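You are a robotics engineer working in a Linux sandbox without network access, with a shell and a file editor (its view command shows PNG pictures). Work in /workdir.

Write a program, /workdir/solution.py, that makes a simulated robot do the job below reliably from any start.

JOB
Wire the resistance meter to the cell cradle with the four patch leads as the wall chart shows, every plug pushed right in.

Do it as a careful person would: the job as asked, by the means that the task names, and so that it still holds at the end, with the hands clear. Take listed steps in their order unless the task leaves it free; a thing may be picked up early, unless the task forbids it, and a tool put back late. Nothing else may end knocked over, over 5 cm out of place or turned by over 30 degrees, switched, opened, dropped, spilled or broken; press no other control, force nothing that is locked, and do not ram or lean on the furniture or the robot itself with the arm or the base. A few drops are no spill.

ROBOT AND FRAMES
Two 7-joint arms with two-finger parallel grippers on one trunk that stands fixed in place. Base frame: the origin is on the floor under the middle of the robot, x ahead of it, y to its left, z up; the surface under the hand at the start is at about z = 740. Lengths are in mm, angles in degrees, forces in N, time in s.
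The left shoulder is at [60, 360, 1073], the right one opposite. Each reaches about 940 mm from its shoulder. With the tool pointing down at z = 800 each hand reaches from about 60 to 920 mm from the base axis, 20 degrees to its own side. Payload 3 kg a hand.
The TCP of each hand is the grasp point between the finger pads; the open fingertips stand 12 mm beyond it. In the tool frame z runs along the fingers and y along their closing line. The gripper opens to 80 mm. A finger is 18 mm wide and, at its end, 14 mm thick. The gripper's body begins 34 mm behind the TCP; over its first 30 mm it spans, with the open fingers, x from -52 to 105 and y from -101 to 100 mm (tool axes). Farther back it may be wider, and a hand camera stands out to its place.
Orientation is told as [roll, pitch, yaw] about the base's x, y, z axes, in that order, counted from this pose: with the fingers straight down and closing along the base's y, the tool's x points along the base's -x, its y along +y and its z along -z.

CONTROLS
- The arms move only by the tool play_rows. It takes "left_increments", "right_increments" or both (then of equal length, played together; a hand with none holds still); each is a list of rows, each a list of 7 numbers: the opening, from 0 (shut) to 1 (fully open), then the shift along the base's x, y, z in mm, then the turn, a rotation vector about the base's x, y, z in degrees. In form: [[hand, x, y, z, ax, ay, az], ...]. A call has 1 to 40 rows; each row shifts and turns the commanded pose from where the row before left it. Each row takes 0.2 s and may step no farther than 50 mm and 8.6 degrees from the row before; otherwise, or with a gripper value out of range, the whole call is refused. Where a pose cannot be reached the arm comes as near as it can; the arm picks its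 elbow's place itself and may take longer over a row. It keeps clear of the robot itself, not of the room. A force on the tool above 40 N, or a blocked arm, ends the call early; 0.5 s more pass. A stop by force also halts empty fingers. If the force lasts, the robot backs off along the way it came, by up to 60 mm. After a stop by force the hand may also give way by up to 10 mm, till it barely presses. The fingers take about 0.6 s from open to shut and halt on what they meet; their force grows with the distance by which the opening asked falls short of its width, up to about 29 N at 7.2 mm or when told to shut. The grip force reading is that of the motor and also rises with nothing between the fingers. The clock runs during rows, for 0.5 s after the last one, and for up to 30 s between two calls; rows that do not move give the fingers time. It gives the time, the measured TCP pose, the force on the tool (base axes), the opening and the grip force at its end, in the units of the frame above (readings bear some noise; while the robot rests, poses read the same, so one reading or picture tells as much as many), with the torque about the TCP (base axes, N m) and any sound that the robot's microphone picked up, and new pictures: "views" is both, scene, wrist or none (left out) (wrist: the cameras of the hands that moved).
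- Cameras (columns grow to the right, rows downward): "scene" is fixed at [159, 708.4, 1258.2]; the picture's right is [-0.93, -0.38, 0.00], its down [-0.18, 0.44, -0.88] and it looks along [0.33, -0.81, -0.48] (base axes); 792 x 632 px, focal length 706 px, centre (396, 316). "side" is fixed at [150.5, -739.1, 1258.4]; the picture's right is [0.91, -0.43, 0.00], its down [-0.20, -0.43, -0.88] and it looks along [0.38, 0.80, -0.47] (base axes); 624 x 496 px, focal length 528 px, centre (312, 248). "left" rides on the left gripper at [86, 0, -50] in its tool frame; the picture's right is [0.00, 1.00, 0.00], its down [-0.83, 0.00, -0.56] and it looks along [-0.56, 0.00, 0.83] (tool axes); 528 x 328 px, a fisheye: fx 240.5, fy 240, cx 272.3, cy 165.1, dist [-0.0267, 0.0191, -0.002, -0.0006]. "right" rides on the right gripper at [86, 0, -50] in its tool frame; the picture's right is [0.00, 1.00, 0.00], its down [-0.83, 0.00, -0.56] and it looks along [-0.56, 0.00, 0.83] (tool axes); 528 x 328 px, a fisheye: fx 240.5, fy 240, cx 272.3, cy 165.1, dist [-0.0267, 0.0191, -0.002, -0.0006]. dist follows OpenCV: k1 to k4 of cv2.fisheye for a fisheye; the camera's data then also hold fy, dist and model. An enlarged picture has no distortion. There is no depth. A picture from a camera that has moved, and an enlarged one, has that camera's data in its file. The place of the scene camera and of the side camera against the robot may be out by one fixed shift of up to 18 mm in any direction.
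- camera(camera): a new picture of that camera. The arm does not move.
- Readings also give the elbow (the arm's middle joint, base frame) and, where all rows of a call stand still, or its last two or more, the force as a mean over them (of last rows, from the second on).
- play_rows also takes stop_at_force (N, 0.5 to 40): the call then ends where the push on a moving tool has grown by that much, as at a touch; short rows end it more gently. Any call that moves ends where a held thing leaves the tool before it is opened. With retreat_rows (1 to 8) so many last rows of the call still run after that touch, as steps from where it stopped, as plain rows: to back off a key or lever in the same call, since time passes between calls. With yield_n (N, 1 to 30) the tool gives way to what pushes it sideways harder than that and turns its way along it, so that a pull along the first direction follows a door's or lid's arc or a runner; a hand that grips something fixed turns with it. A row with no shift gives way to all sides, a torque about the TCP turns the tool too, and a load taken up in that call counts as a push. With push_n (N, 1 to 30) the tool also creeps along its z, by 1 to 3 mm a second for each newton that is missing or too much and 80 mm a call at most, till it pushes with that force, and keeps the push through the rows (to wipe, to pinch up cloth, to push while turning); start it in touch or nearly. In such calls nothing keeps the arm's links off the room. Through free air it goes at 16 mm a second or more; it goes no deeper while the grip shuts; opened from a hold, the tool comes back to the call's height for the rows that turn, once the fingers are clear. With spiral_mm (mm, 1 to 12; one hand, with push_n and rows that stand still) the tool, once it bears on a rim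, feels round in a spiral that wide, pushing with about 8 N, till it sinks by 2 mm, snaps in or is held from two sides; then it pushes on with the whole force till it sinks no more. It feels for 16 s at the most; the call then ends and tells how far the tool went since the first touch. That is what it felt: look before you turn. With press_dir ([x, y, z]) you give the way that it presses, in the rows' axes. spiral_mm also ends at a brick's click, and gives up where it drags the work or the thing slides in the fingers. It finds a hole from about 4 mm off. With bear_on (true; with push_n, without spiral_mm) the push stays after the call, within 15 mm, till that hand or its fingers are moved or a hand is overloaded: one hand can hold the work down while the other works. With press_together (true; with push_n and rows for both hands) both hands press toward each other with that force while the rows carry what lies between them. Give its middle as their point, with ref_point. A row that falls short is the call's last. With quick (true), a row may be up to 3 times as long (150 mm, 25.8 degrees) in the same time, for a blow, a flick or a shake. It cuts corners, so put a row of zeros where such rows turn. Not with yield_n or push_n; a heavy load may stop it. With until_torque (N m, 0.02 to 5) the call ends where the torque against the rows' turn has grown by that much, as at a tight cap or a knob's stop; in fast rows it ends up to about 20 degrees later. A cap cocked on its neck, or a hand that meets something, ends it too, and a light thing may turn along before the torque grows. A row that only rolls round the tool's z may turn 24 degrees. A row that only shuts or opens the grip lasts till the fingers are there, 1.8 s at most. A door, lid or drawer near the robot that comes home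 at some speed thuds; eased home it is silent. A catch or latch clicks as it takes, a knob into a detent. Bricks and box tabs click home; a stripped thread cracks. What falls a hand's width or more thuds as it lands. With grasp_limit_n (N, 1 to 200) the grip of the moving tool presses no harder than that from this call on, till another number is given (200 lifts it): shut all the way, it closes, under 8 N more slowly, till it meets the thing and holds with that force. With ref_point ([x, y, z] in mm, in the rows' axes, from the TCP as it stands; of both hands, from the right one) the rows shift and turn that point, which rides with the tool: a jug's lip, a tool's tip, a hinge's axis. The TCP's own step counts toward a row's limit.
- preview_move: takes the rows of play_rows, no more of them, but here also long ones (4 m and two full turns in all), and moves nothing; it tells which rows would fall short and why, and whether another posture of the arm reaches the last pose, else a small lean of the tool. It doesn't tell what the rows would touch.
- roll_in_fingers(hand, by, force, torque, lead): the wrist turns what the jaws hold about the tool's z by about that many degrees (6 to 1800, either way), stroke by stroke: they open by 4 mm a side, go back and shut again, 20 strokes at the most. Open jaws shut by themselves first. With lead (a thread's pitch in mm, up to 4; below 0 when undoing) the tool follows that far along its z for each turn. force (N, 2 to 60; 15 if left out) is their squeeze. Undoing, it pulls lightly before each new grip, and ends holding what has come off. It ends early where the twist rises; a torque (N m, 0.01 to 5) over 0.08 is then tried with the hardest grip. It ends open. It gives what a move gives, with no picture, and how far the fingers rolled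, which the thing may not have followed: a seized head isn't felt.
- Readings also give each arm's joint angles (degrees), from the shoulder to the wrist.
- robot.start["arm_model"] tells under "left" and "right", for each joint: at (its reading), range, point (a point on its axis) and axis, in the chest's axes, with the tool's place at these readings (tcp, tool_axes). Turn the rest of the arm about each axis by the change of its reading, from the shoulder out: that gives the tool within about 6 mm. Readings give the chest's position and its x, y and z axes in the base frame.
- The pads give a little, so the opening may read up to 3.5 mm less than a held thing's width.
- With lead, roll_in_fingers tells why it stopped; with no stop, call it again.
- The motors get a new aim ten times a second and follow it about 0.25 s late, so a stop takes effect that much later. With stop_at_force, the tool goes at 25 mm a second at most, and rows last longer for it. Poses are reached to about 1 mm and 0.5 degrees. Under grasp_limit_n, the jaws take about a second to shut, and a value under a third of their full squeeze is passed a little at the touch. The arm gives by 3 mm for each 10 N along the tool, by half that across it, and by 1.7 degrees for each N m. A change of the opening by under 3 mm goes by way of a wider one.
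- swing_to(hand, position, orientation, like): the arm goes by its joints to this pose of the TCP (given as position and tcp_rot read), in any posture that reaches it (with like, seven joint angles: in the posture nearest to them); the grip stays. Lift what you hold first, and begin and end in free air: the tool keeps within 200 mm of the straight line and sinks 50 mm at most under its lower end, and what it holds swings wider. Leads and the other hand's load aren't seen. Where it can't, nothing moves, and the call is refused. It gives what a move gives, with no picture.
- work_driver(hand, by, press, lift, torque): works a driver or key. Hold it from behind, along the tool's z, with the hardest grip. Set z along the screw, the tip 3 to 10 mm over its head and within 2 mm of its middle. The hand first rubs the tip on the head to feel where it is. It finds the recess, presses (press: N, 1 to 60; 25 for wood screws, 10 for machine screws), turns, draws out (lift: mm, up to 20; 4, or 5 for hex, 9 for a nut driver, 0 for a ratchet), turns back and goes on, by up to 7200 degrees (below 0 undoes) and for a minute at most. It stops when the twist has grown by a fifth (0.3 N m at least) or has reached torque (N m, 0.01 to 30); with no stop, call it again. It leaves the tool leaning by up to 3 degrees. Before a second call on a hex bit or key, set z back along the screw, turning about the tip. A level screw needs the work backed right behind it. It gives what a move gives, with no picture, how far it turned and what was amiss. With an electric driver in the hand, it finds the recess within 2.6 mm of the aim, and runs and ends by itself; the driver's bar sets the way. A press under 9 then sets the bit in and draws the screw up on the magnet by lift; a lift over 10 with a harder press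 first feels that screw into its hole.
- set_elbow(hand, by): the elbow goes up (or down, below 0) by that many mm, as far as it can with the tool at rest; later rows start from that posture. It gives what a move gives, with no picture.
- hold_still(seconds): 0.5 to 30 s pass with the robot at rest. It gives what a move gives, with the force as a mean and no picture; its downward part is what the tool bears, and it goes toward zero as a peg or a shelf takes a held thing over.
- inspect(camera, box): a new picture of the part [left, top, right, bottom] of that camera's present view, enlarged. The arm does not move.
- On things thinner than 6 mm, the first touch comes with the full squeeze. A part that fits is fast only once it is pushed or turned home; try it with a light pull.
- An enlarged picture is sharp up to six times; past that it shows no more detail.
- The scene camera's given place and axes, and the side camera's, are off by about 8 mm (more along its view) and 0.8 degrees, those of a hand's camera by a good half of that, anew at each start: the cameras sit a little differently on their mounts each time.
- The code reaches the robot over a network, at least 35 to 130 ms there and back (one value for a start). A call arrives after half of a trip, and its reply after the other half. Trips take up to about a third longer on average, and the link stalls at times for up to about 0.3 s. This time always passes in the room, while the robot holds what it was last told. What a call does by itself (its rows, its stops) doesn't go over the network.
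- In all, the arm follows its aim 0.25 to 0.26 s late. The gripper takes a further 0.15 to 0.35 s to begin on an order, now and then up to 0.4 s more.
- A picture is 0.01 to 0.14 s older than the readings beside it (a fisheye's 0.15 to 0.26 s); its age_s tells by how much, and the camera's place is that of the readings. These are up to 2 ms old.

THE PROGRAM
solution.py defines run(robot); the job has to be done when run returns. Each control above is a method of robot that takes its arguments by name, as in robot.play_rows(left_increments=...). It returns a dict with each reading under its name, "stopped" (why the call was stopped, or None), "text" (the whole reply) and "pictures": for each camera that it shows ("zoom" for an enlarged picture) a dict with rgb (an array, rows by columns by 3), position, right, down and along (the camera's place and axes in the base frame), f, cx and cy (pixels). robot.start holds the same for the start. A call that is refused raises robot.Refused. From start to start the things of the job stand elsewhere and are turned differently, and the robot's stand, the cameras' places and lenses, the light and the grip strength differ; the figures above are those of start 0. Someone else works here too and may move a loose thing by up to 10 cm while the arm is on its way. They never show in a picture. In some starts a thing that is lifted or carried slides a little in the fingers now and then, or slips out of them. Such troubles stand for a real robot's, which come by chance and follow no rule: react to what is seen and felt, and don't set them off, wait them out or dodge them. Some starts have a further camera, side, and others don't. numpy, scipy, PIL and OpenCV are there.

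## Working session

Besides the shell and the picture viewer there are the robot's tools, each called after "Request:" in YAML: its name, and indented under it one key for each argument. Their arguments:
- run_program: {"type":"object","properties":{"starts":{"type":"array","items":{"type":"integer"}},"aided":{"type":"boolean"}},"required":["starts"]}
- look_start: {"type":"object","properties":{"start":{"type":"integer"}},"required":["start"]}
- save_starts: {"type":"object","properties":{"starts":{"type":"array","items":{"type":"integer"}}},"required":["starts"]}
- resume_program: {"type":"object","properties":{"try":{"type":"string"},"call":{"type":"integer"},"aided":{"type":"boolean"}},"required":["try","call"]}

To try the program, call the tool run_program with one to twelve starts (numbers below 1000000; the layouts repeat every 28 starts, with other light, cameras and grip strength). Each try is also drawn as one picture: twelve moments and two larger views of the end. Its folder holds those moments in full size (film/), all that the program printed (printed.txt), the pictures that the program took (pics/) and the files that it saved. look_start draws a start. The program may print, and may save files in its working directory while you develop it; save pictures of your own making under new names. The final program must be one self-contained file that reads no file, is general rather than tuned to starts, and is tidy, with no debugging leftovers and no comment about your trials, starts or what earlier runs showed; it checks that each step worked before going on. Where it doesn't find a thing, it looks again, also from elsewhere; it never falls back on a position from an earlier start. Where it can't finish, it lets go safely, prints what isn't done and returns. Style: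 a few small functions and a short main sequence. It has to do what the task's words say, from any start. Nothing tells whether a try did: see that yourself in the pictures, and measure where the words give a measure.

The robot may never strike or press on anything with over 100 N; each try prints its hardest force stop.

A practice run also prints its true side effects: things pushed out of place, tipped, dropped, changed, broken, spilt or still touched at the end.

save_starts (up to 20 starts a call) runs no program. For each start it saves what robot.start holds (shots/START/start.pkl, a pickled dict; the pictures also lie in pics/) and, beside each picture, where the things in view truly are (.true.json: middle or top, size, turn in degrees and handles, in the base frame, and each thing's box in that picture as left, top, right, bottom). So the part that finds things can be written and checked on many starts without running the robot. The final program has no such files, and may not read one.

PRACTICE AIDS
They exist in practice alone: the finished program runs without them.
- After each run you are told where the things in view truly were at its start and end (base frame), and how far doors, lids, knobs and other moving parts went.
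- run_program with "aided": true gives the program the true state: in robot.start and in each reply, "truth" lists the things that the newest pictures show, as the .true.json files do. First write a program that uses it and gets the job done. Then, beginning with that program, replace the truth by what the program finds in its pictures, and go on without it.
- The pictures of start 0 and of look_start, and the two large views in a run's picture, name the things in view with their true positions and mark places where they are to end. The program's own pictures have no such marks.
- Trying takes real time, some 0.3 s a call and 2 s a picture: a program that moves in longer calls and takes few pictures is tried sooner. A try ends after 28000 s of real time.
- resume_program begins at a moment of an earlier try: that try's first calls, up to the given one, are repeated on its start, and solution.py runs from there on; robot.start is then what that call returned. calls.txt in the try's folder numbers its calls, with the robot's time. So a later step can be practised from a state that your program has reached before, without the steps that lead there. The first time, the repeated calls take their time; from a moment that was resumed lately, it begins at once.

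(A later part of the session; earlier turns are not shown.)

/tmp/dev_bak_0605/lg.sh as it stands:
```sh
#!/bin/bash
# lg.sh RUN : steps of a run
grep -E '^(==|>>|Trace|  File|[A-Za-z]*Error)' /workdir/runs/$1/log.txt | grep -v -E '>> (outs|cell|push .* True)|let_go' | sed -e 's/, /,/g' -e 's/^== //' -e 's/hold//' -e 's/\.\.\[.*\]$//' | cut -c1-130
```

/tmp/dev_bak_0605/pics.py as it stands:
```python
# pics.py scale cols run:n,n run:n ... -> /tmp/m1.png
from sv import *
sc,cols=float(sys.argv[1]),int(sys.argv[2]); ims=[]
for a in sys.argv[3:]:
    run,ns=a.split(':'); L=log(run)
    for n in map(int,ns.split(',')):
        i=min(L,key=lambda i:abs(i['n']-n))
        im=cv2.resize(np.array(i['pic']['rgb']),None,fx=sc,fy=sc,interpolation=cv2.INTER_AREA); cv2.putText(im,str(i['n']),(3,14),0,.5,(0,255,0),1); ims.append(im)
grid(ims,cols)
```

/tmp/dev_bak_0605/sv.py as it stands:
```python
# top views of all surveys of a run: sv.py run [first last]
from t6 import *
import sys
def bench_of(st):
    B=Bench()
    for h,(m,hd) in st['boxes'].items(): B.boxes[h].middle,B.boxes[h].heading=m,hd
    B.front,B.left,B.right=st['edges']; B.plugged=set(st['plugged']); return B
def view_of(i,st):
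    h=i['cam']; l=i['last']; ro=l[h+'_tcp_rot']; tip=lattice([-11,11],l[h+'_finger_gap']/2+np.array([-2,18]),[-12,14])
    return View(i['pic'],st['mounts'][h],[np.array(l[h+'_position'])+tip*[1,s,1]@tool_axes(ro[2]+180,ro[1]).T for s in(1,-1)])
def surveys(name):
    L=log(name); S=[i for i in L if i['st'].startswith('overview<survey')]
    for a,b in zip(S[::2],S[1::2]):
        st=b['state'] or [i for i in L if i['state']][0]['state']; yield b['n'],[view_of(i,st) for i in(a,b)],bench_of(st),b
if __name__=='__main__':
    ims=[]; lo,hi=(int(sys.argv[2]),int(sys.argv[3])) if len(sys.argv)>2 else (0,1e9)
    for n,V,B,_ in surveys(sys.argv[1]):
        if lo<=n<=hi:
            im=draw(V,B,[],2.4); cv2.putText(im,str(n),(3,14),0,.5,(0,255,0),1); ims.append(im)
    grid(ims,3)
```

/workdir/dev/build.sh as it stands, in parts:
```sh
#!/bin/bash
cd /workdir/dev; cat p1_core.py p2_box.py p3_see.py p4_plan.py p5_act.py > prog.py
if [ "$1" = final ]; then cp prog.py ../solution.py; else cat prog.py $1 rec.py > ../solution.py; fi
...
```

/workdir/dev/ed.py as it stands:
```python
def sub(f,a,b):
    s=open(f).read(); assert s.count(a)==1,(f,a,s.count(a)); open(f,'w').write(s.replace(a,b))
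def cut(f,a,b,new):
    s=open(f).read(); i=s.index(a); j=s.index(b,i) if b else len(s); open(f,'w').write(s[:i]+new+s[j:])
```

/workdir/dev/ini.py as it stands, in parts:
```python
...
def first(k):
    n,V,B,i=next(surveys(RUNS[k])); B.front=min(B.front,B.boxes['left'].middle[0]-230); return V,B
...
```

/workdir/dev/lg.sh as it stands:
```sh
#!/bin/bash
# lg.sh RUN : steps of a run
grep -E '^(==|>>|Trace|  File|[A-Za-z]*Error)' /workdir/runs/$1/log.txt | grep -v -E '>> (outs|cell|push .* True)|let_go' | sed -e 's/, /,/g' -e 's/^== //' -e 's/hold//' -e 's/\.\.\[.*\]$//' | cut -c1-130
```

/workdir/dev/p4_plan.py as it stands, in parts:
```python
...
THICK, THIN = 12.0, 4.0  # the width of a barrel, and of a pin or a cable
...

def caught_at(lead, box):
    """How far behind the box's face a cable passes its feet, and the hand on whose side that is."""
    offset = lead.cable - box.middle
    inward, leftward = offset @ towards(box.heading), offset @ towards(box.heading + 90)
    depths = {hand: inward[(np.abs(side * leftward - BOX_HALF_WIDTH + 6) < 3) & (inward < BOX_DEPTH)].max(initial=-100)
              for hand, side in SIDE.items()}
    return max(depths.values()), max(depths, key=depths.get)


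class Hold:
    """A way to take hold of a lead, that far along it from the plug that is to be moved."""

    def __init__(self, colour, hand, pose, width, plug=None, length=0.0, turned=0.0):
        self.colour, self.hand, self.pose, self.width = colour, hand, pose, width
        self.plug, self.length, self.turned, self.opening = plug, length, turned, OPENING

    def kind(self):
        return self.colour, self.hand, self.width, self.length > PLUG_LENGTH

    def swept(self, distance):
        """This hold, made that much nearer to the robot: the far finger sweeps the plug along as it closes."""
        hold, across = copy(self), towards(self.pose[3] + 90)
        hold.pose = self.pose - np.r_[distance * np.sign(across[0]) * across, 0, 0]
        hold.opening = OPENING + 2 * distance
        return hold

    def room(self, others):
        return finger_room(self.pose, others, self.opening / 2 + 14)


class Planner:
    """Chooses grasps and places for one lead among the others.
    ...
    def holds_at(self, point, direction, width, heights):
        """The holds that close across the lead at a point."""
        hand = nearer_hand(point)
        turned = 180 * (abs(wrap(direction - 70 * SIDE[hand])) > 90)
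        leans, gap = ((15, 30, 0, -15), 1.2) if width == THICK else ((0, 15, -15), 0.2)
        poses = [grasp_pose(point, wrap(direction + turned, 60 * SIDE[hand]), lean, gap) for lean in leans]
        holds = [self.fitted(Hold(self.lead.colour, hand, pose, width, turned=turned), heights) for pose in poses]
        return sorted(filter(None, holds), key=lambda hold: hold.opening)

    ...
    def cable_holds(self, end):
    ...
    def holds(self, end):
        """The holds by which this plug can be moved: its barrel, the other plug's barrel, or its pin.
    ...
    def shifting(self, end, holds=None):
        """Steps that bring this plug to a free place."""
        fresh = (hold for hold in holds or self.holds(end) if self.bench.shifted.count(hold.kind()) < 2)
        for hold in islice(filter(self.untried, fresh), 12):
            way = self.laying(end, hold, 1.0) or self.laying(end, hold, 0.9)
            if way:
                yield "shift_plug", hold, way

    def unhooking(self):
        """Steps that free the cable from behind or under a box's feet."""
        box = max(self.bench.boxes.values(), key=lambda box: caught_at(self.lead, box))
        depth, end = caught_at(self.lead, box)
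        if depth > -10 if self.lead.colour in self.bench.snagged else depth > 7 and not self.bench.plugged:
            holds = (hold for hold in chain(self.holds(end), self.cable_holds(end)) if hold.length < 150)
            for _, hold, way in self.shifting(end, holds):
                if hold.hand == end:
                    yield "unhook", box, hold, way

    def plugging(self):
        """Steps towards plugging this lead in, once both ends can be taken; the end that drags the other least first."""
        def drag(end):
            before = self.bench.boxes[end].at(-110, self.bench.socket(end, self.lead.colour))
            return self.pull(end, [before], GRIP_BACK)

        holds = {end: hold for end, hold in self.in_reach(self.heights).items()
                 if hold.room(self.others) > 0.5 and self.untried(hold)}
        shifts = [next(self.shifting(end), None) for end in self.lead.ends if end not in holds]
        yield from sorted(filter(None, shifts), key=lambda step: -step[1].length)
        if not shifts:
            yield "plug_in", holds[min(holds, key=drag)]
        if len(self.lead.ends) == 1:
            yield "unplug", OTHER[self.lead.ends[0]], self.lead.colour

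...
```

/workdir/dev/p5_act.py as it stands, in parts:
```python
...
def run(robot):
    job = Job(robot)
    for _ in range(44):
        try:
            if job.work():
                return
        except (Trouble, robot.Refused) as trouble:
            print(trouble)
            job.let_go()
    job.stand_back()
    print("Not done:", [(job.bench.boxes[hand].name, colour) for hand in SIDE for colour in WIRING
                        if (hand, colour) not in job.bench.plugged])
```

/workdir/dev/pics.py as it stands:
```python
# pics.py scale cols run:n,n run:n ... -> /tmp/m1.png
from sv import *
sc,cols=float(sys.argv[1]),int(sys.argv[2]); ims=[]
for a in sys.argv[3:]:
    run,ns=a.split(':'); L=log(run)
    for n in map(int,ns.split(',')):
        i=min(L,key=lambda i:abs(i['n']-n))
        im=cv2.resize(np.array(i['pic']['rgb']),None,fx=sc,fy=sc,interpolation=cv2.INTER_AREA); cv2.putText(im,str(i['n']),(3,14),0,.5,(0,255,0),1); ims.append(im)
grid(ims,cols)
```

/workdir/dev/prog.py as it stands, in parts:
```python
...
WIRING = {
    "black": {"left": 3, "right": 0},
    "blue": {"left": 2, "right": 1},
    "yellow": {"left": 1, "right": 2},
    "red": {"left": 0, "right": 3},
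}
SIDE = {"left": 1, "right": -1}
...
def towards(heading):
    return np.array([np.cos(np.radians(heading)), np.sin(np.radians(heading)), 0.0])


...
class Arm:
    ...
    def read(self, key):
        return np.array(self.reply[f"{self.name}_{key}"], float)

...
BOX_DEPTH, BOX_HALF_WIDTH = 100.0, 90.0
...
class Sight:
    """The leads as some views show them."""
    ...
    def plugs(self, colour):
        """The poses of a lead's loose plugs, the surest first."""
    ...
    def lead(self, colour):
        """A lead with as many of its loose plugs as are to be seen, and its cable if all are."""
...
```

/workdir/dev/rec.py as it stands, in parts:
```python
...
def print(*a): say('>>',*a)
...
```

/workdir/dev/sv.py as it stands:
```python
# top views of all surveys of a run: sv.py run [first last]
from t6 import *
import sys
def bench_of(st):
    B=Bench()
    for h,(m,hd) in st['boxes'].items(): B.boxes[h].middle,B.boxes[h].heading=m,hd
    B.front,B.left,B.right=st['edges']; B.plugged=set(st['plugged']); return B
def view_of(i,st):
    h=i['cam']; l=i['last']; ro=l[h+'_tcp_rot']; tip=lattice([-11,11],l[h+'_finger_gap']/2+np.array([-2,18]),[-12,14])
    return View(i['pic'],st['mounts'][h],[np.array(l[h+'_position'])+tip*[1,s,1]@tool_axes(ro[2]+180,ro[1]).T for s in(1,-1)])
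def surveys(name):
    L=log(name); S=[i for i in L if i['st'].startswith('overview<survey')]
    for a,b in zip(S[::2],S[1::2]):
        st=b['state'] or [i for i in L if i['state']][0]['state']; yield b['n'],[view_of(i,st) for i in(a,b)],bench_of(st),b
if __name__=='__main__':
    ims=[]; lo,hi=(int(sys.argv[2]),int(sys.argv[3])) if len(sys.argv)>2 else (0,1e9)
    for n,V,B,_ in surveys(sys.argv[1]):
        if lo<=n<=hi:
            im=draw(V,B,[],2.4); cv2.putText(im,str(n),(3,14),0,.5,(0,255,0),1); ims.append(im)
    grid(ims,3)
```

```bash
cd /workdir/dev; python3 pics.py 0.7 3 039_start148:3,4,43,44,79,98,146,175,197 && echo ok
```

```text
ok
```

View /tmp/m1.png

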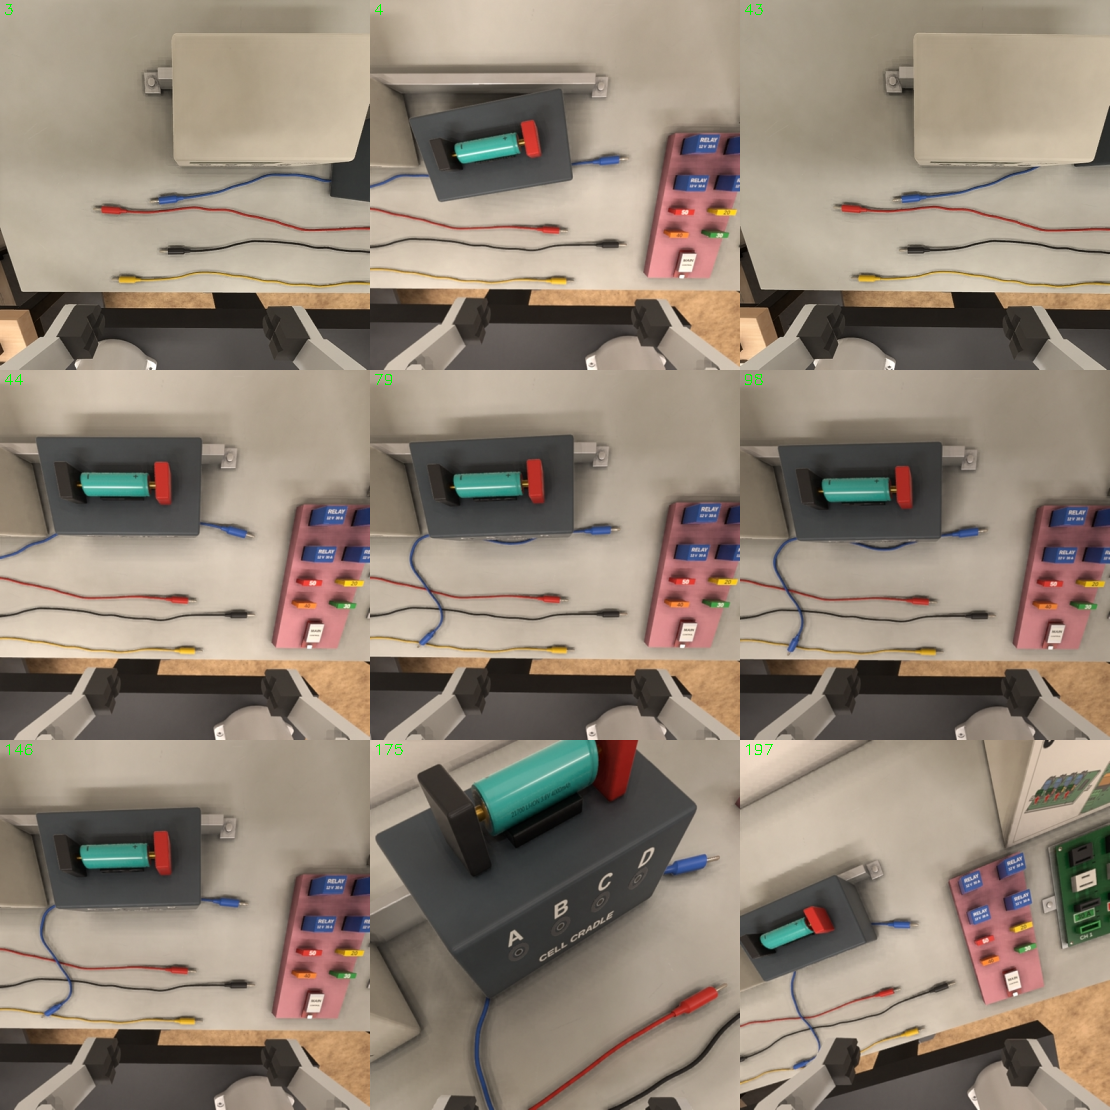

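```bash
cd /workdir/dev; cat t8.py; cat > /tmp/u.py <<'E'
import sys
from t8 import *
E
sed -n 1,40p data.py
```

```text
from sv import *
exec(open('p4_plan.py').read())
def fmt(step):
    o=[]
    for x in step:
        if isinstance(x,Hold): o.append(f'hold({x.colour},{x.hand},{np.round(x.pose).astype(int).tolist()},s={x.length:.0f},o{x.opening:.0f})')
        elif isinstance(x,(list,np.ndarray)): o.append(f'{np.round(x[0]).astype(int).tolist()}..{np.round(x[-1]).astype(int).tolist()}')
        elif isinstance(x,Box): o.append(x.name)
        else: o.append(str(x))
    return ' '.join(o)
if __name__=='__main__':
  for n,V,B,i in surveys(sys.argv[1]):
    if len(sys.argv)>2 and str(n) not in sys.argv[2:]: continue
    t=time.time(); S=Sight(V,B); leads=[S.lead(c) for c in WIRING]
    print(n,{k[0][0]+k[1]:S.sticks_out(*k) for k in B.plugged},fmt(next(next_steps(B,leads),['none'])),round(time.time()-t,1))
import pickle,glob,numpy as np,cv2
def log(name): return pickle.load(open(glob.glob(f'/workdir/runs/{name}/log.pkl')[0],'rb'))
def grid(ims,cols,out='/tmp/m1.png',scale=1,rgb=True):
    H=max(i.shape[0] for i in ims);W=max(i.shape[1] for i in ims); rows=-(-len(ims)//cols); M=np.zeros((H*rows,W*cols,3),np.uint8)
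    for k,i in enumerate(ims):
        if i.ndim==2: i=np.dstack([i]*3)
        r,c=divmod(k,cols); M[r*H:r*H+i.shape[0],c*W:c*W+i.shape[1]]=np.clip(i,0,255)
    if scale!=1: M=cv2.resize(M,None,fx=scale,fy=scale,interpolation=cv2.INTER_AREA)
    cv2.imwrite(out,M[...,::-1] if rgb else M)
```

```bash
cd /workdir/dev; cat > /tmp/u.py <<'E'
from t8 import *
for n,V,B,i in surveys(sys.argv[1]):
    if len(sys.argv)>2 and str(n) not in sys.argv[2:]: continue
    S=Sight(V,B); leads=[S.lead(c) for c in WIRING]; lead=[l for l in leads if l.colour=='blue'][0]
    if not lead.ends: continue
    P=Planner(B,lead,leads); box=B.boxes['right']
    off=lead.cable-box.middle; inw,lef=off@towards(box.heading),off@towards(box.heading+90)
    d={h:round(inw[(np.abs(s*lef-84)<3)&(inw<100)].max(initial=-100)) for h,s in SIDE.items()}
    print(n,'depths',d,'plugs',{k:np.round(v).tolist() for k,v in lead.plugs.items()},'cradle',np.round(box.middle),round(box.heading),'holds right',[(h.length,h.hand,h.opening) for h in P.holds('right') if h.length<150][:4], 'cable', len([h for h in P.cable_holds('right') if h.length<150]))
E
PYTHONPATH=.:$PYTHONPATH python3 /tmp/u.py 039_start148 | cut -c1-260; grep -l "\[502.0, -118.0" ../runs/*/printed.txt 2>/dev/null; for r in ../runs/0*_start{8,36}; do echo $r; ./lg.sh $(basename $r) | head -8 | cut -c1-110; done 2>/dev/null | tail -30
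```

```text
44 depths {'left': 18, 'right': 17} plugs {'left': [433.0, 240.0, 96.0], 'right': [489.0, -290.0, -104.0]} cradle [ 485. -120.  785.] 0 holds right [(-10, 'right', 20.0)] cable 0
79 depths {'left': 0, 'right': 2} plugs {'left': [287.0, 75.0, 130.0], 'right': [495.0, -278.0, -88.0]} cradle [ 484. -125.  785.] 2 holds right [] cable 0
98 depths {'left': 0, 'right': 0} plugs {'left': [270.0, 81.0, 145.0], 'right': [496.0, -277.0, -84.0]} cradle [ 484. -125.  785.] 2 holds right [] cable 0
107 depths {'left': 0, 'right': 2} plugs {'left': [276.0, 74.0, 144.0], 'right': [496.0, -276.0, -84.0]} cradle [ 484. -125.  785.] 2 holds right [] cable 0
111 depths {'left': -100, 'right': -100} plugs {'right': [496.0, -275.0, -83.0]} cradle [ 484. -125.  785.] 2 holds right [] cable 0
146 depths {'left': 13, 'right': 8} plugs {'left': [289.0, 79.0, 122.0], 'right': [491.0, -280.0, -95.0]} cradle [ 484. -125.  785.] 2 holds right [] cable 0
193 depths {'left': 9, 'right': 22} plugs {'left': [279.0, 98.0, 94.0], 'right': [487.0, -279.0, -111.0]} cradle [ 485. -122.  785.] 0 holds right [] cable 0
197 depths {'left': 9, 'right': 24} plugs {'left': [279.0, 98.0, 95.0], 'right': [486.0, -278.0, -112.0]} cradle [ 485. -122.  785.] 0 holds right [] cable 0
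231 depths {'left': 9, 'right': 22} plugs {'left': [279.0, 99.0, 96.0], 'right': [487.0, -279.0, -111.0]} cradle [ 485. -122.  785.] 0 holds right [] cable 0
255 depths {'left': 11, 'right': 22} plugs {'left': [277.0, 99.0, 103.0], 'right': [487.0, -279.0, -112.0]} cradle [ 485. -122.  785.] 0 holds right [] cable 0
275 depths {'left': 5, 'right': 22} plugs {'left': [274.0, 98.0, 98.0], 'right': [486.0, -279.0, -111.0]} cradle [ 485. -122.  785.] 0 holds right [] cable 0
294 depths {'left': -5, 'right': 22} plugs {'left': [274.0, 103.0, 84.0], 'right': [511.0, -281.0, -88.0]} cradle [ 485. -122.  785.] 0 holds right [] cable 0
313 depths {'left': -5, 'right': 22} plugs {'left': [336.0, 181.0, 90.0], 'right': [508.0, -281.0, -90.0]} cradle [ 485. -122.  785.] 0 holds right [] cable 0
336 depths {'left': -5, 'right': 22} plugs {'left': [337.0, 181.0, 89.0], 'right': [508.0, -281.0, -90.0]} cradle [ 485. -122.  785.] 0 holds right [] cable 0
360 depths {'left': -100, 'right': 22} plugs {'left': [336.0, 181.0, 90.0], 'right': [508.0, -280.0, -90.0]} cradle [ 485. -122.  785.] 0 holds right [] cable 0
379 depths {'left': -5, 'right': 22} plugs {'left': [335.0, 180.0, 91.0], 'right': [508.0, -281.0, -90.0]} cradle [ 485. -122.  785.] 0 holds right [(-10, 'right', 20.0)] cable 0
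402 depths {'left': -3, 'right': 22} plugs {'left': [335.0, 181.0, 91.0], 'right': [507.0, -280.0, -91.0]} cradle [ 485. -122.  785.] 0 holds right [(-10, 'right', 20.0)] cable 0
419 depths {'left': -2, 'right': 22} plugs {'left': [335.0, 184.0, 92.0], 'right': [506.0, -280.0, -92.0]} cradle [ 485. -122.  785.] 0 holds right [] cable 0
437 depths {'left': -2, 'right': 20} plugs {'left': [334.0, 185.0, 94.0], 'right': [505.0, -280.0, -92.0]} cradle [ 485. -122.  785.] 0 holds right [] cable 0
457 depths {'left': -2, 'right': 22} plugs {'left': [334.0, 185.0, 94.0], 'right': [506.0, -280.0, -92.0]} cradle [ 485. -122.  785.] 0 holds right [] cable 0
480 depths {'left': -3, 'right': 22} plugs {'left': [334.0, 185.0, 94.0], 'right': [506.0, -280.0, -92.0]} cradle [ 485. -122.  785.] 0 holds right [] cable 0
503 depths {'left': -2, 'right': 22} plugs {'left': [334.0, 185.0, 94.0], 'right': [506.0, -280.0, -93.0]} cradle [ 485. -122.  785.] 0 holds right [] cable 0
522 depths {'left': -2, 'right': 22} plugs {'left': [322.0, 186.0, 99.0], 'right': [506.0, -280.0, -92.0]} cradle [ 485. -122.  785.] 0 holds right [] cable 0
541 depths {'left': -2, 'right': 22} plugs {'left': [318.0, 186.0, 104.0], 'right': [506.0, -280.0, -92.0]} cradle [ 485. -122.  785.] 0 holds right [] cable 0
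558 depths {'left': -2, 'right': 22} plugs {'left': [322.0, 187.0, 98.0], 'right': [506.0, -280.0, -92.0]} cradle [ 485. -122.  785.] 0 holds right [] cable 0
575 depths {'left': -3, 'right': 22} plugs {'left': [324.0, 186.0, 94.0], 'right': [507.0, -280.0, -90.0]} cradle [ 485. -122.  785.] 0 holds right [] cable 0
577 depths {'left': -2, 'right': 22} plugs {'left': [324.0, 186.0, 94.0], 'right': [507.0, -280.0, -90.0]} cradle [ 485. -122.  785.] 0 holds right [] cable 0
596 depths {'left': 1, 'right': 22} plugs {'left': [320.0, 186.0, 97.0], 'right': [506.0, -280.0, -92.0]} cradle [ 485. -122.  785.] 0 holds right [] cable 0
615 depths {'left': -2, 'right': 22} plugs {'left': [318.0, 185.0, 100.0], 'right': [507.0, -280.0, -92.0]} cradle [ 485. -122.  785.] 0 holds right [(-10, 'right', 20.0)] cable 0
650 depths {'left': -51, 'right': -100} plugs {'left': [317.0, 185.0, 100.0], 'right': [325.0, -276.0, -115.0]} cradle [ 482. -116.  785.] -2 holds right [(13, 'right', 20.0), (13, 'right', 20.0), (5, 'right', 20.0), (5, 'right', 20.0)] cable 3
674 depths {'left': -34, 'right': -100} plugs {'left': [293.0, 171.0, 148.0]} cradle [ 482. -116.  785.] -2 holds right [] cable 0
687 depths {'left': -35, 'right': -100} plugs {'left': [293.0, 171.0, 148.0]} cradle [ 482. -116.  785.] -2 holds right [] cable 0
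>> the sockets of the cradle are not to be made out
#64 touch_face right cradle 0 782.0
#76 unhook cradle (blue,right,[491,-297,755,-102,15],s=-10) [304,-115,795,-100,15]
#82 touch_face left cradle 45 800.0
>> the left hand did not get to [439. -75. 800.]
#89 touch_face right cradle 0 782.0
../runs/020_start8
#36 touch right cradle 0 31.040354343412183 782.0
#51 touch right cradle 0 66.62127265065071 782.0
#73 unhook cradle (blue,right,[488,-300,755,-104,15],s=-10) [305,-265,795,-100,15]
>> the right hand did not get to [ 487. -300.  810.]
#98 unhook cradle (blue,right,[485,-304,755,-108,15],s=-10) [305,-265,795,-100,15]
>> the right hand did not get to [ 486. -305.  810.]
#124 shift_plug (red,left,[418,330,755,86,15],s=527) [347,-120,1255,90,15]
#152 shift_plug (red,right,[360,-153,757,-78,15],s=13) [374,-148,797,-10,15]
../runs/021_start8
#12 unhook cradle (blue,right,[487,-301,755,-104,15],s=-10) [305,-265,795,-100,15]
#19 touch left cradle [484,-72,849,90,-8]
#45 touch right cradle [438,-124,782,0,34]
../runs/010_start36
../runs/014_start36
../runs/026_start36
#24 touch right cradle [408,-102,782,9,34]
#40 touch right cradle [440,-57,782,2,34]
#58 unhook cradle (blue,right,[487,-301,754,-102,15],s=-10,o20) [334,-246,794,-35,15]
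#65 touch left cradle [484,-71,849,90,-8]
#89 touch right cradle [439,-167,782,-2,34]
#115 plug_in (black,right,[352,-290,756,-94,34],s=0,o20)
#138 plug_in (black,left,[343,215,756,103,34],s=0,o20)
>> push meter False 3.4
```

```bash
cd /workdir/dev; cp p4_plan.py /tmp/p4_old.py; cat > /tmp/e.py <<'E'
from ed import *
f='p4_plan.py'
cut(f,'def caught_at','class Hold','''def caught_at(lead, box):
    """How far behind the box's face a cable passes its feet, on each hand's side."""
    offset = lead.cable - box.middle
    inward, leftward = offset @ towards(box.heading), offset @ towards(box.heading + 90)
    return {hand: inward[(np.abs(side * leftward - BOX_HALF_WIDTH + 6) < 3) & (inward < BOX_DEPTH)].max(initial=-100)
            for hand, side in SIDE.items()}


''')
cut(f,'    def unhooking(self','    def plugging(self','''    def unhooking(self):
        """Steps that free the cable from behind or under a box's feet, by the plug nearest to them first."""
        box = max(self.bench.boxes.values(), key=lambda box: max(caught_at(self.lead, box).values()))
        depths = caught_at(self.lead, box)
        least = -10 if self.lead.colour in self.bench.snagged else np.inf if self.bench.plugged else 7
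        ends = [end for end in self.lead.plugs if depths[end] > max(least, max(depths.values()) - 8)]
        for end in sorted(ends, key=lambda end: np.linalg.norm(self.lead.plugs[end][:2] - box.middle[:2])):
            holds = (hold for hold in chain(self.holds(end), self.cable_holds(end)) if hold.length < 150)
            for _, hold, way in self.shifting(end, holds):
                if hold.hand == end:
                    yield "unhook", box, hold, way

''')
sub(f,"((15, 30, 0, -15), 1.2) if width == THICK else ((0, 15, -15), 0.2)","((15, 30, 0, -15, 8), 1.2) if width == THICK else ((0, 15, -15, 8), 0.2)")
sub('p5_act.py','range(44)','range(60)')
E
PYTHONPATH=.:$PYTHONPATH python3 /tmp/e.py; cat > cmp.py <<'E'
import os; os.environ['OMP_NUM_THREADS']='1'; os.environ['OPENBLAS_NUM_THREADS']='1'
import sv,t8,glob,sys,multiprocessing as mp
from sv import *
cv2.setNumThreads(1)
def ns(f):
    d=dict(vars(sv)); exec(open(f).read(),d); return d
O,N=ns('/tmp/p4_old.py'),ns('p4_plan.py')
def one(run):
    out=[]
    for n,V,B,i in surveys(run):
        S=Sight(V,B); leads=[S.lead(c) for c in WIRING]; r=[]
        for d in (O,N):
            t8.Hold=d['Hold']; r.append(t8.fmt(next(d['next_steps'](B,leads),['none'])))
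        if r[0]!=r[1]: out.append(f'{run} {n}\n    {r[0][:100]}\n    {r[1][:100]}')
    return out
if __name__=='__main__':
    runs=[os.path.basename(p) for a in sys.argv[1:] for p in sorted(glob.glob(f'/workdir/runs/{a}'))]
    with mp.Pool(os.cpu_count()) as p:
        for o in p.imap(one,runs): 
            if o: print('\n'.join(o),flush=True)
E
nproc; timeout 570 python3 cmp.py '039_*' '034_*' > /tmp/cmp.txt; grep -c start /tmp/cmp.txt; head -120 /tmp/cmp.txt
```

```text
2
2
039_start148 44
    unhook cradle hold(blue,left,[428, 235, 757, 96, -15],s=5,o32) [317, 70, 797, 100, -15]..[317, 70, 7
    unhook cradle hold(blue,right,[487, -300, 754, -104, 15],s=-10,o20) [318, -265, 794, -80, 15]..[318,
034_start129 45
    plug_in hold(black,right,[305, -239, 756, -74, 34],s=0,o20)
    unhook cradle hold(blue,right,[499, -318, 755, -94, 15],s=13,o20) [358, -287, 795, -100, 15]..[358, 
```

```bash
cd /workdir/dev; ls; cat build.sh; wc -l p*.py; grep -n "print(" p*.py
```

```text
base.py
base2.py
build.sh
c1.py
c2.py
c3.py
c4.py
c5.py
c6.py
cal.py
cmp.py
data.py
dist.py
dp.py
e1.py
e2.py
e3.py
e4.py
e5.py
e6.py
e7.py
e8.py
ed.py
ed2.py
ev.py
ini.py
kin.py
lay.py
lg.sh
mont.py
old1
old2
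old3
old4
old5
old6
ov.py
ov2.py
p1_core.py
p2_box.py
p3_see.py
p4_plan.py
p5_act.py
pics.py
prog.py
q4.py
rec.py
rs.py
sv.py
sv2.py
t1.py
t2.py
t3.py
t4.py
t5.py
t6.py
t7.py
t8.py
t9.py
truth.py
u1.py
x1.py
x2.py
x3.py
#!/bin/bash
cd /workdir/dev; cat p1_core.py p2_box.py p3_see.py p4_plan.py p5_act.py > prog.py
if [ "$1" = final ]; then cp prog.py ../solution.py; else cat prog.py $1 rec.py > ../solution.py; fi
python3 -m pyflakes prog.py 2>/dev/null; python3 -c "import ast;ast.parse(open('../solution.py').read())"
   193 p1_core.py
   126 p2_box.py
   263 p3_see.py
   292 p4_plan.py
   371 p5_act.py
     9 pics.py
  1244 prog.py
  2498 total
p5_act.py:226:        print("push", box.name, "snap" in arm.reply["text"], round((socket - arm.pose[:3]) @ inward - GRIP_BACK, 1))
p5_act.py:289:            print("push again", sunk)
p5_act.py:319:        print("cell", round(np.linalg.norm(seen.middle - cradle.middle), 1))
p5_act.py:329:            print("outs", outs)
p5_act.py:367:            print(trouble)
p5_act.py:370:    print("Not done:", [(job.bench.boxes[hand].name, colour) for hand in SIDE for colour in WIRING
prog.py:1099:        print("push", box.name, "snap" in arm.reply["text"], round((socket - arm.pose[:3]) @ inward - GRIP_BACK, 1))
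prog.py:1162:            print("push again", sunk)
prog.py:1192:        print("cell", round(np.linalg.norm(seen.middle - cradle.middle), 1))
prog.py:1202:            print("outs", outs)
prog.py:1240:            print(trouble)
prog.py:1243:    print("Not done:", [(job.bench.boxes[hand].name, colour) for hand in SIDE for colour in WIRING
```

```bash
cd /workdir/dev; cat p1_core.py p2_box.py
```

```text
"""Wire the resistance meter to the cell cradle with the four patch leads.

Lengths are in mm, angles in degrees, forces in N, all in the base frame.
A hand's pose is (x, y, z, heading, lean): the heading is the way its camera
side faces, and the lean tips the hand back from there.
"""
from contextlib import suppress
from copy import copy
from itertools import chain, islice

import cv2
import numpy as np
from scipy.optimize import least_squares
from scipy.sparse import coo_matrix
from scipy.sparse.csgraph import dijkstra
from scipy.spatial.transform import Rotation

# The wall chart: each lead's socket, counted from the left, on the meter (FORCE+,
# SENSE+, SENSE-, FORCE-; the left hand's box) and on the cradle (A to D; the right hand's).
WIRING = {
    "black": {"left": 3, "right": 0},
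    "blue": {"left": 2, "right": 1},
    "yellow": {"left": 1, "right": 2},
    "red": {"left": 0, "right": 3},
}
SIDE = {"left": 1, "right": -1}
OTHER = {"left": "right", "right": "left"}
TABLE = 740.0
SHOULDER = np.array([60.0, 360.0, 1073.0])
UP = np.array([0.0, 0.0, 1.0])


class Trouble(Exception):
    """A step did not work."""


# ---------------------------------------------------------------- geometry

def towards(heading):
    return np.array([np.cos(np.radians(heading)), np.sin(np.radians(heading)), 0.0])


def heading_of(vector):
    return np.degrees(np.arctan2(vector[..., 1], vector[..., 0]))


def wrap(angle, middle=0.0):
    return (angle - middle + 180) % 360 - 180 + middle


def tool_axes(heading, lean, roll=0.0):
    turn = Rotation.from_euler("xyz", [roll, lean, heading - 180], degrees=True)
    return turn.as_matrix() @ np.diag([-1.0, 1.0, -1.0])


def nearer_hand(point):
    return "left" if point[1] > 0 else "right"


def lattice(*spans):
    """All combinations of the given coordinates, one point a row."""
    return np.stack(np.meshgrid(*spans, indexing="ij"), -1).reshape(-1, len(spans)).astype(float)


class View:
    """An enlarged picture, its camera's place corrected by a mount error."""

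    def __init__(self, picture, mount, fingertips=()):
        self.picture, self.fingertips = picture, list(fingertips)
        self.rgb = np.asarray(picture["rgb"], np.float32)
        given = np.array([picture[k] for k in ("right", "down", "along")], float).T
        given = Rotation.from_matrix(given).as_matrix()
        self.origin = np.array(picture["position"], float) + given @ mount[:3]
        self.axes = given @ Rotation.from_rotvec(mount[3:], degrees=True).as_matrix()
        self.focal = picture["f"]
        self.middle = np.array([picture["cx"], picture["cy"]], float)

    def pixel(self, points):
        local = (points - self.origin) @ self.axes
        return self.middle + self.focal * local[..., :2] / np.maximum(local[..., 2:], 1.0)

    def on_level(self, pixels, height):
        """Where the rays through these pixels meet a level plane."""
        flat = (np.asarray(pixels, float) - self.middle) / self.focal
        rays = np.concatenate([flat, np.ones_like(flat[..., :1])], -1) @ self.axes.T
        return self.origin + rays * (height - self.origin[2]) / rays[..., 2:]

    def sample(self, points, image=None):
        """The picture's values at a grid of points, zero outside it."""
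        where = self.pixel(points).astype(np.float32)
        return cv2.remap(self.rgb if image is None else image, where, None, cv2.INTER_LINEAR)


class Arm:
    """One arm with its gripper and camera; keeps track of the commanded pose."""

    def __init__(self, robot, name):
        self.robot, self.name = robot, name
        self.side = SIDE[name]
        self.reply = robot.start
        self.opening = 80.0
        self.mount = np.zeros(6)
        self.taken_at = None
        self.take_stock()

    def read(self, key):
        return np.array(self.reply[f"{self.name}_{key}"], float)

    @property
    def pose(self):
        _, lean, yaw = self.read("tcp_rot")
        return np.r_[self.read("position"), wrap(yaw + 180, 60 * self.side), lean]

    def take_stock(self):
        """Go on from the measured pose."""
        self.aim, self.roll = self.pose, self.read("tcp_rot")[0]

    def rows(self, poses, step):
        """The rows that lead through the poses, and the last pose in full."""
        rows, last, axes = [], self.aim, tool_axes(*self.aim[3:], self.roll)
        for pose in poses:
            pose = np.r_[pose, last[len(pose):]]
            change = pose - last
            count = int(np.ceil(max(np.linalg.norm(change[:3]) / step, np.hypot(*change[3:]) / 8, 1)))
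            for between in np.linspace(last, pose, count + 1)[1:]:
                turn = Rotation.from_matrix(tool_axes(*between[3:]) @ axes.T).as_rotvec(degrees=True)
                rows.append([self.opening / 80, *change[:3] / count, *turn])
                axes = tool_axes(*between[3:])
            last = pose
        return [[float(v) for v in row] for row in rows], last

    def move(self, *poses, step=40, rest=2, **options):
        """Go through the poses; true if the last one was reached without a stop."""
        rows, goal = self.rows(poses, step)
        rows += [[self.opening / 80, 0, 0, 0, 0, 0, 0]] * rest
        for first in range(0, len(rows), 40):
            part = {f"{self.name}_increments": rows[first:first + 40]}
            self.reply = self.robot.play_rows(**part, **options)
            if self.reply["stopped"]:
                break
        off = np.linalg.norm(self.pose[:3] - goal[:3])
        askew = np.abs(wrap(self.pose[3:] - goal[3:])).max()
        self.aim, self.roll = goal, 0.0
        if self.reply["stopped"] or off > 4 or askew > 3:
            self.take_stock()
        return not self.reply["stopped"] and off < 12 and askew < 5

    def shift(self, change, **options):
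        return self.move(self.aim[:len(change)] + change, **options)

    def settle(self, pose):
        """Go to a pose and take out what is left of the position's error."""
        reached = self.move(pose, stop_at_force=8)
        for _ in range(2):
            miss = pose[:3] - self.pose[:3]
            if reached and np.linalg.norm(miss) > 1.2:
                reached = self.shift(miss, stop_at_force=8)
        return reached

    def heave(self):
        """Lift the whole arm about its shoulder, which works even with the wrist at the end of its range."""
        shoulder = SHOULDER * [1, self.side, 1] - self.pose[:3]
        row = [self.opening / 80, 0, 0, 0, *(2 * towards(heading_of(shoulder) + 90)).tolist()]
        rows = {f"{self.name}_increments": [row] * 12}
        self.reply = self.robot.play_rows(**rows, ref_point=shoulder.tolist(), stop_at_force=8)
        self.take_stock()

    def untwist(self, pose, joints):
        """Swing through free air to a pose with about these joint angles, if the arm has strayed from them."""
        if np.abs(self.read("joint angles") - joints).max() > 35:
            with suppress(self.robot.Refused):
                self.reply = self.robot.swing_to(hand=self.name, position=pose[:3].tolist(), like=list(joints),
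                                                 orientation=[0, float(pose[4]), float(wrap(pose[3] - 180))])
                self.take_stock()

    def press(self, direction, force, **options):
        """Creep along a direction till the tool pushes with this force."""
        self.move(self.aim, push_n=force, press_dir=direction.tolist(), **options)
        self.take_stock()

    def grip(self, opening):
        self.opening = opening
        self.move(self.aim, rest=0)

    def holds(self, width):
        """Whether the fingers are closed on something of this width."""
        return width - 2.5 < self.read("finger_gap") < width + 1

    def look(self, box):
        reply = self.robot.inspect(camera=self.name, box=list(box))
        tip = lattice([-11, 11], self.opening / 2 + np.array([-2, 18]), [-12, 14])
        fingertips = [self.pose[:3] + tip * [1, side, 1] @ tool_axes(*self.pose[3:]).T for side in (1, -1)]
        return View(reply["pictures"]["zoom"], self.mount, fingertips)


# ------------------------------------------------------ meter and cradle

SOCKET_HEIGHT = TABLE + 45
SOCKET_PLACES = np.array([54.0, 18.0, -18.0, -54.0])
BOX_DEPTH, BOX_HALF_WIDTH = 100.0, 90.0


class Box:
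    """The meter or the cradle: the middle of its socket row, and its heading."""

    def __init__(self, name, height, lever, washer_tint):
        self.name, self.top = name, TABLE + height
        self.lever = lever  # how far behind the face a finger meets the box's highest part
        self.washer_tint = np.float32(washer_tint)
        self.middle, self.heading = None, 0.0

    def at(self, inward, leftward, height=None):
        """Points given in the box's own axes, from the middle of its face."""
        inward, leftward, z = np.broadcast_arrays(inward, leftward, height or self.middle[2])
        flat = inward[..., None] * towards(self.heading) + leftward[..., None] * towards(self.heading + 90)
        return flat + self.middle * [1, 1, 0] + z[..., None] * UP

    def outline(self, margin=0.0, height=TABLE):
        back, half = BOX_DEPTH + margin, BOX_HALF_WIDTH + margin
        return self.at([-margin, -margin, back, back], [half, -half, -half, half], height)


def whitened(view):
    """The picture in units of the table's colour."""
    high, low = view.rgb.max(-1), view.rgb.min(-1)
    plain = low > 0.68 * high
    plain &= high > 0.7 * np.percentile(high[plain], 95)
    return view.rgb / np.median(view.rgb[plain], axis=0)


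def largest_patch(mask):
    """The pixels (column, row) of a mask's largest connected part."""
    count, labels, stats, _ = cv2.connectedComponentsWithStats(mask.astype(np.uint8))
    if count < 2:
        return np.zeros((0, 2))
    return np.argwhere(labels == 1 + stats[1:, cv2.CC_STAT_AREA].argmax())[:, ::-1]


def spot_cradle(view, cradle):
    """Place the cradle roughly, by the teal cell on its top."""
    red, green, blue = whitened(view).transpose(2, 0, 1)
    patch = largest_patch((green > 1.6 * red) & (green > 0.85 * blue) & (green > 0.35) & (blue > 1.4 * red))
    if len(patch) < 300 or patch.min() == 0:
        return False
    points = view.on_level(patch, TABLE + 100)[:, :2]
    centre, size, angle = cv2.minAreaRect(points.astype(np.float32))
    cradle.heading = (angle + (90 if size[0] > size[1] else 0) + 90) % 180 - 90
    cradle.middle = np.r_[centre, SOCKET_HEIGHT] - BOX_DEPTH / 2 * towards(cradle.heading)
    return 60 < max(size) < 85


def spot_meter(view, meter):
    """Place the meter roughly, by the green display on its face."""
    red, green, blue = cv2.blur(whitened(view), (5, 5)).transpose(2, 0, 1)
    patch = largest_patch((green > 1.03 * red) & (green > 1.1 * blue) & (green > 0.1) & (green < 0.7))
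    if len(patch) < 800:
        return False
    meter.middle = view.on_level(patch.mean(0), TABLE + 90) * [1, 1, 0] + [0, -25, SOCKET_HEIGHT]
    return True


def washer_scores(view, box, inward, leftward, reach):
    """How much each place near a point of the face looks like a socket's washer; and the places."""
    down, right = np.mgrid[-reach[1] - 10:reach[1] + 10.1:0.25, -reach[0] - 10:reach[0] + 10.1:0.25]
    points = box.at(inward, leftward - right) - down[..., None] * UP
    face = cv2.GaussianBlur(view.sample(points) @ box.washer_tint, (0, 0), 1.5)
    radius = np.hypot(*np.mgrid[-10:10.1:0.25, -10:10.1:0.25])
    washer = np.interp(radius, [4.4, 5.5, 7.8, 8.9], [0, 1, 1, 0]).astype(np.float32)
    counted = ((radius > 4.3) & (radius < 10)).astype(np.float32)
    scores = cv2.matchTemplate(face, washer, cv2.TM_CCOEFF_NORMED, mask=counted)
    return np.where(np.abs(scores) < 1, scores, 0), points[40:-40, 40:-40]


def peak(view, scores, points):
    """The best score and its pixel."""
    weights = np.maximum(scores - 0.9 * scores.max(), 1e-9)
    return np.r_[scores.max(), view.pixel(np.tensordot(weights, points, 2) / weights.sum())]


def find_socket(view, box, leftward):
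    """The place of the socket near this point of the face, or None."""
    score, *pixel = peak(view, *washer_scores(view, box, 0, leftward, (7, 7)))
    return view.on_level(pixel, SOCKET_HEIGHT) if score > 0.5 else None


def socket_row(view, box, places, inward):
    """The scores and pixels of the best row of sockets on a face that stands that much farther back."""
    scores, points = washer_scores(view, box, inward, 0, (90, 35))
    spread = cv2.dilate(scores, np.ones((25, 33), np.uint8)) + 0.1 * scores
    total = sum(np.roll(spread, int(4 * place), axis=1) for place in places)[12:-12, 232:-232]
    row, column = np.unravel_index(total.argmax(), total.shape)
    windows = [np.s_[row:row + 25, column + 216 - int(4 * place):column + 249 - int(4 * place)] for place in places]
    return np.array([peak(view, scores[window], points[window]) for window in windows])


def find_sockets(view, box, places):
    """Move the box to where the picture shows these open sockets; their pixels, or None."""
    rows = [socket_row(view, box, places, inward) for inward in range(-15, 16, 3)]
    best = max(rows, key=lambda row: row[:, 0].sum())
    if best[:, 0].min() < 0.6:
        return None
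    sockets = view.on_level(best[:, 1:], SOCKET_HEIGHT)
    if len(places) > 2:
        box.heading = heading_of(sockets[0] - sockets[-1]) - 90
    box.middle = box.middle + (sockets - box.at(0, places)).mean(0)
    return best[:, 1:]


def fit_mount(arm, box, sightings):
    """Find the camera's mount error and the box's place from several sightings."""
    def misses(values):
        box.middle, box.heading = np.r_[values[6:8], SOCKET_HEIGHT], values[8]
        sockets = box.at(0, SOCKET_PLACES)
        seen = [View(view.picture, values[:6]).pixel(sockets) - pixels for view, pixels in sightings]
        return np.r_[np.ravel(seen), values[:3] / 20, values[3:6] / 2]

    fit = least_squares(misses, np.r_[arm.mount, box.middle[:2], box.heading], loss="soft_l1")
    arm.mount = fit.x[:6]
    return np.sqrt(np.mean(misses(fit.x) ** 2))
```

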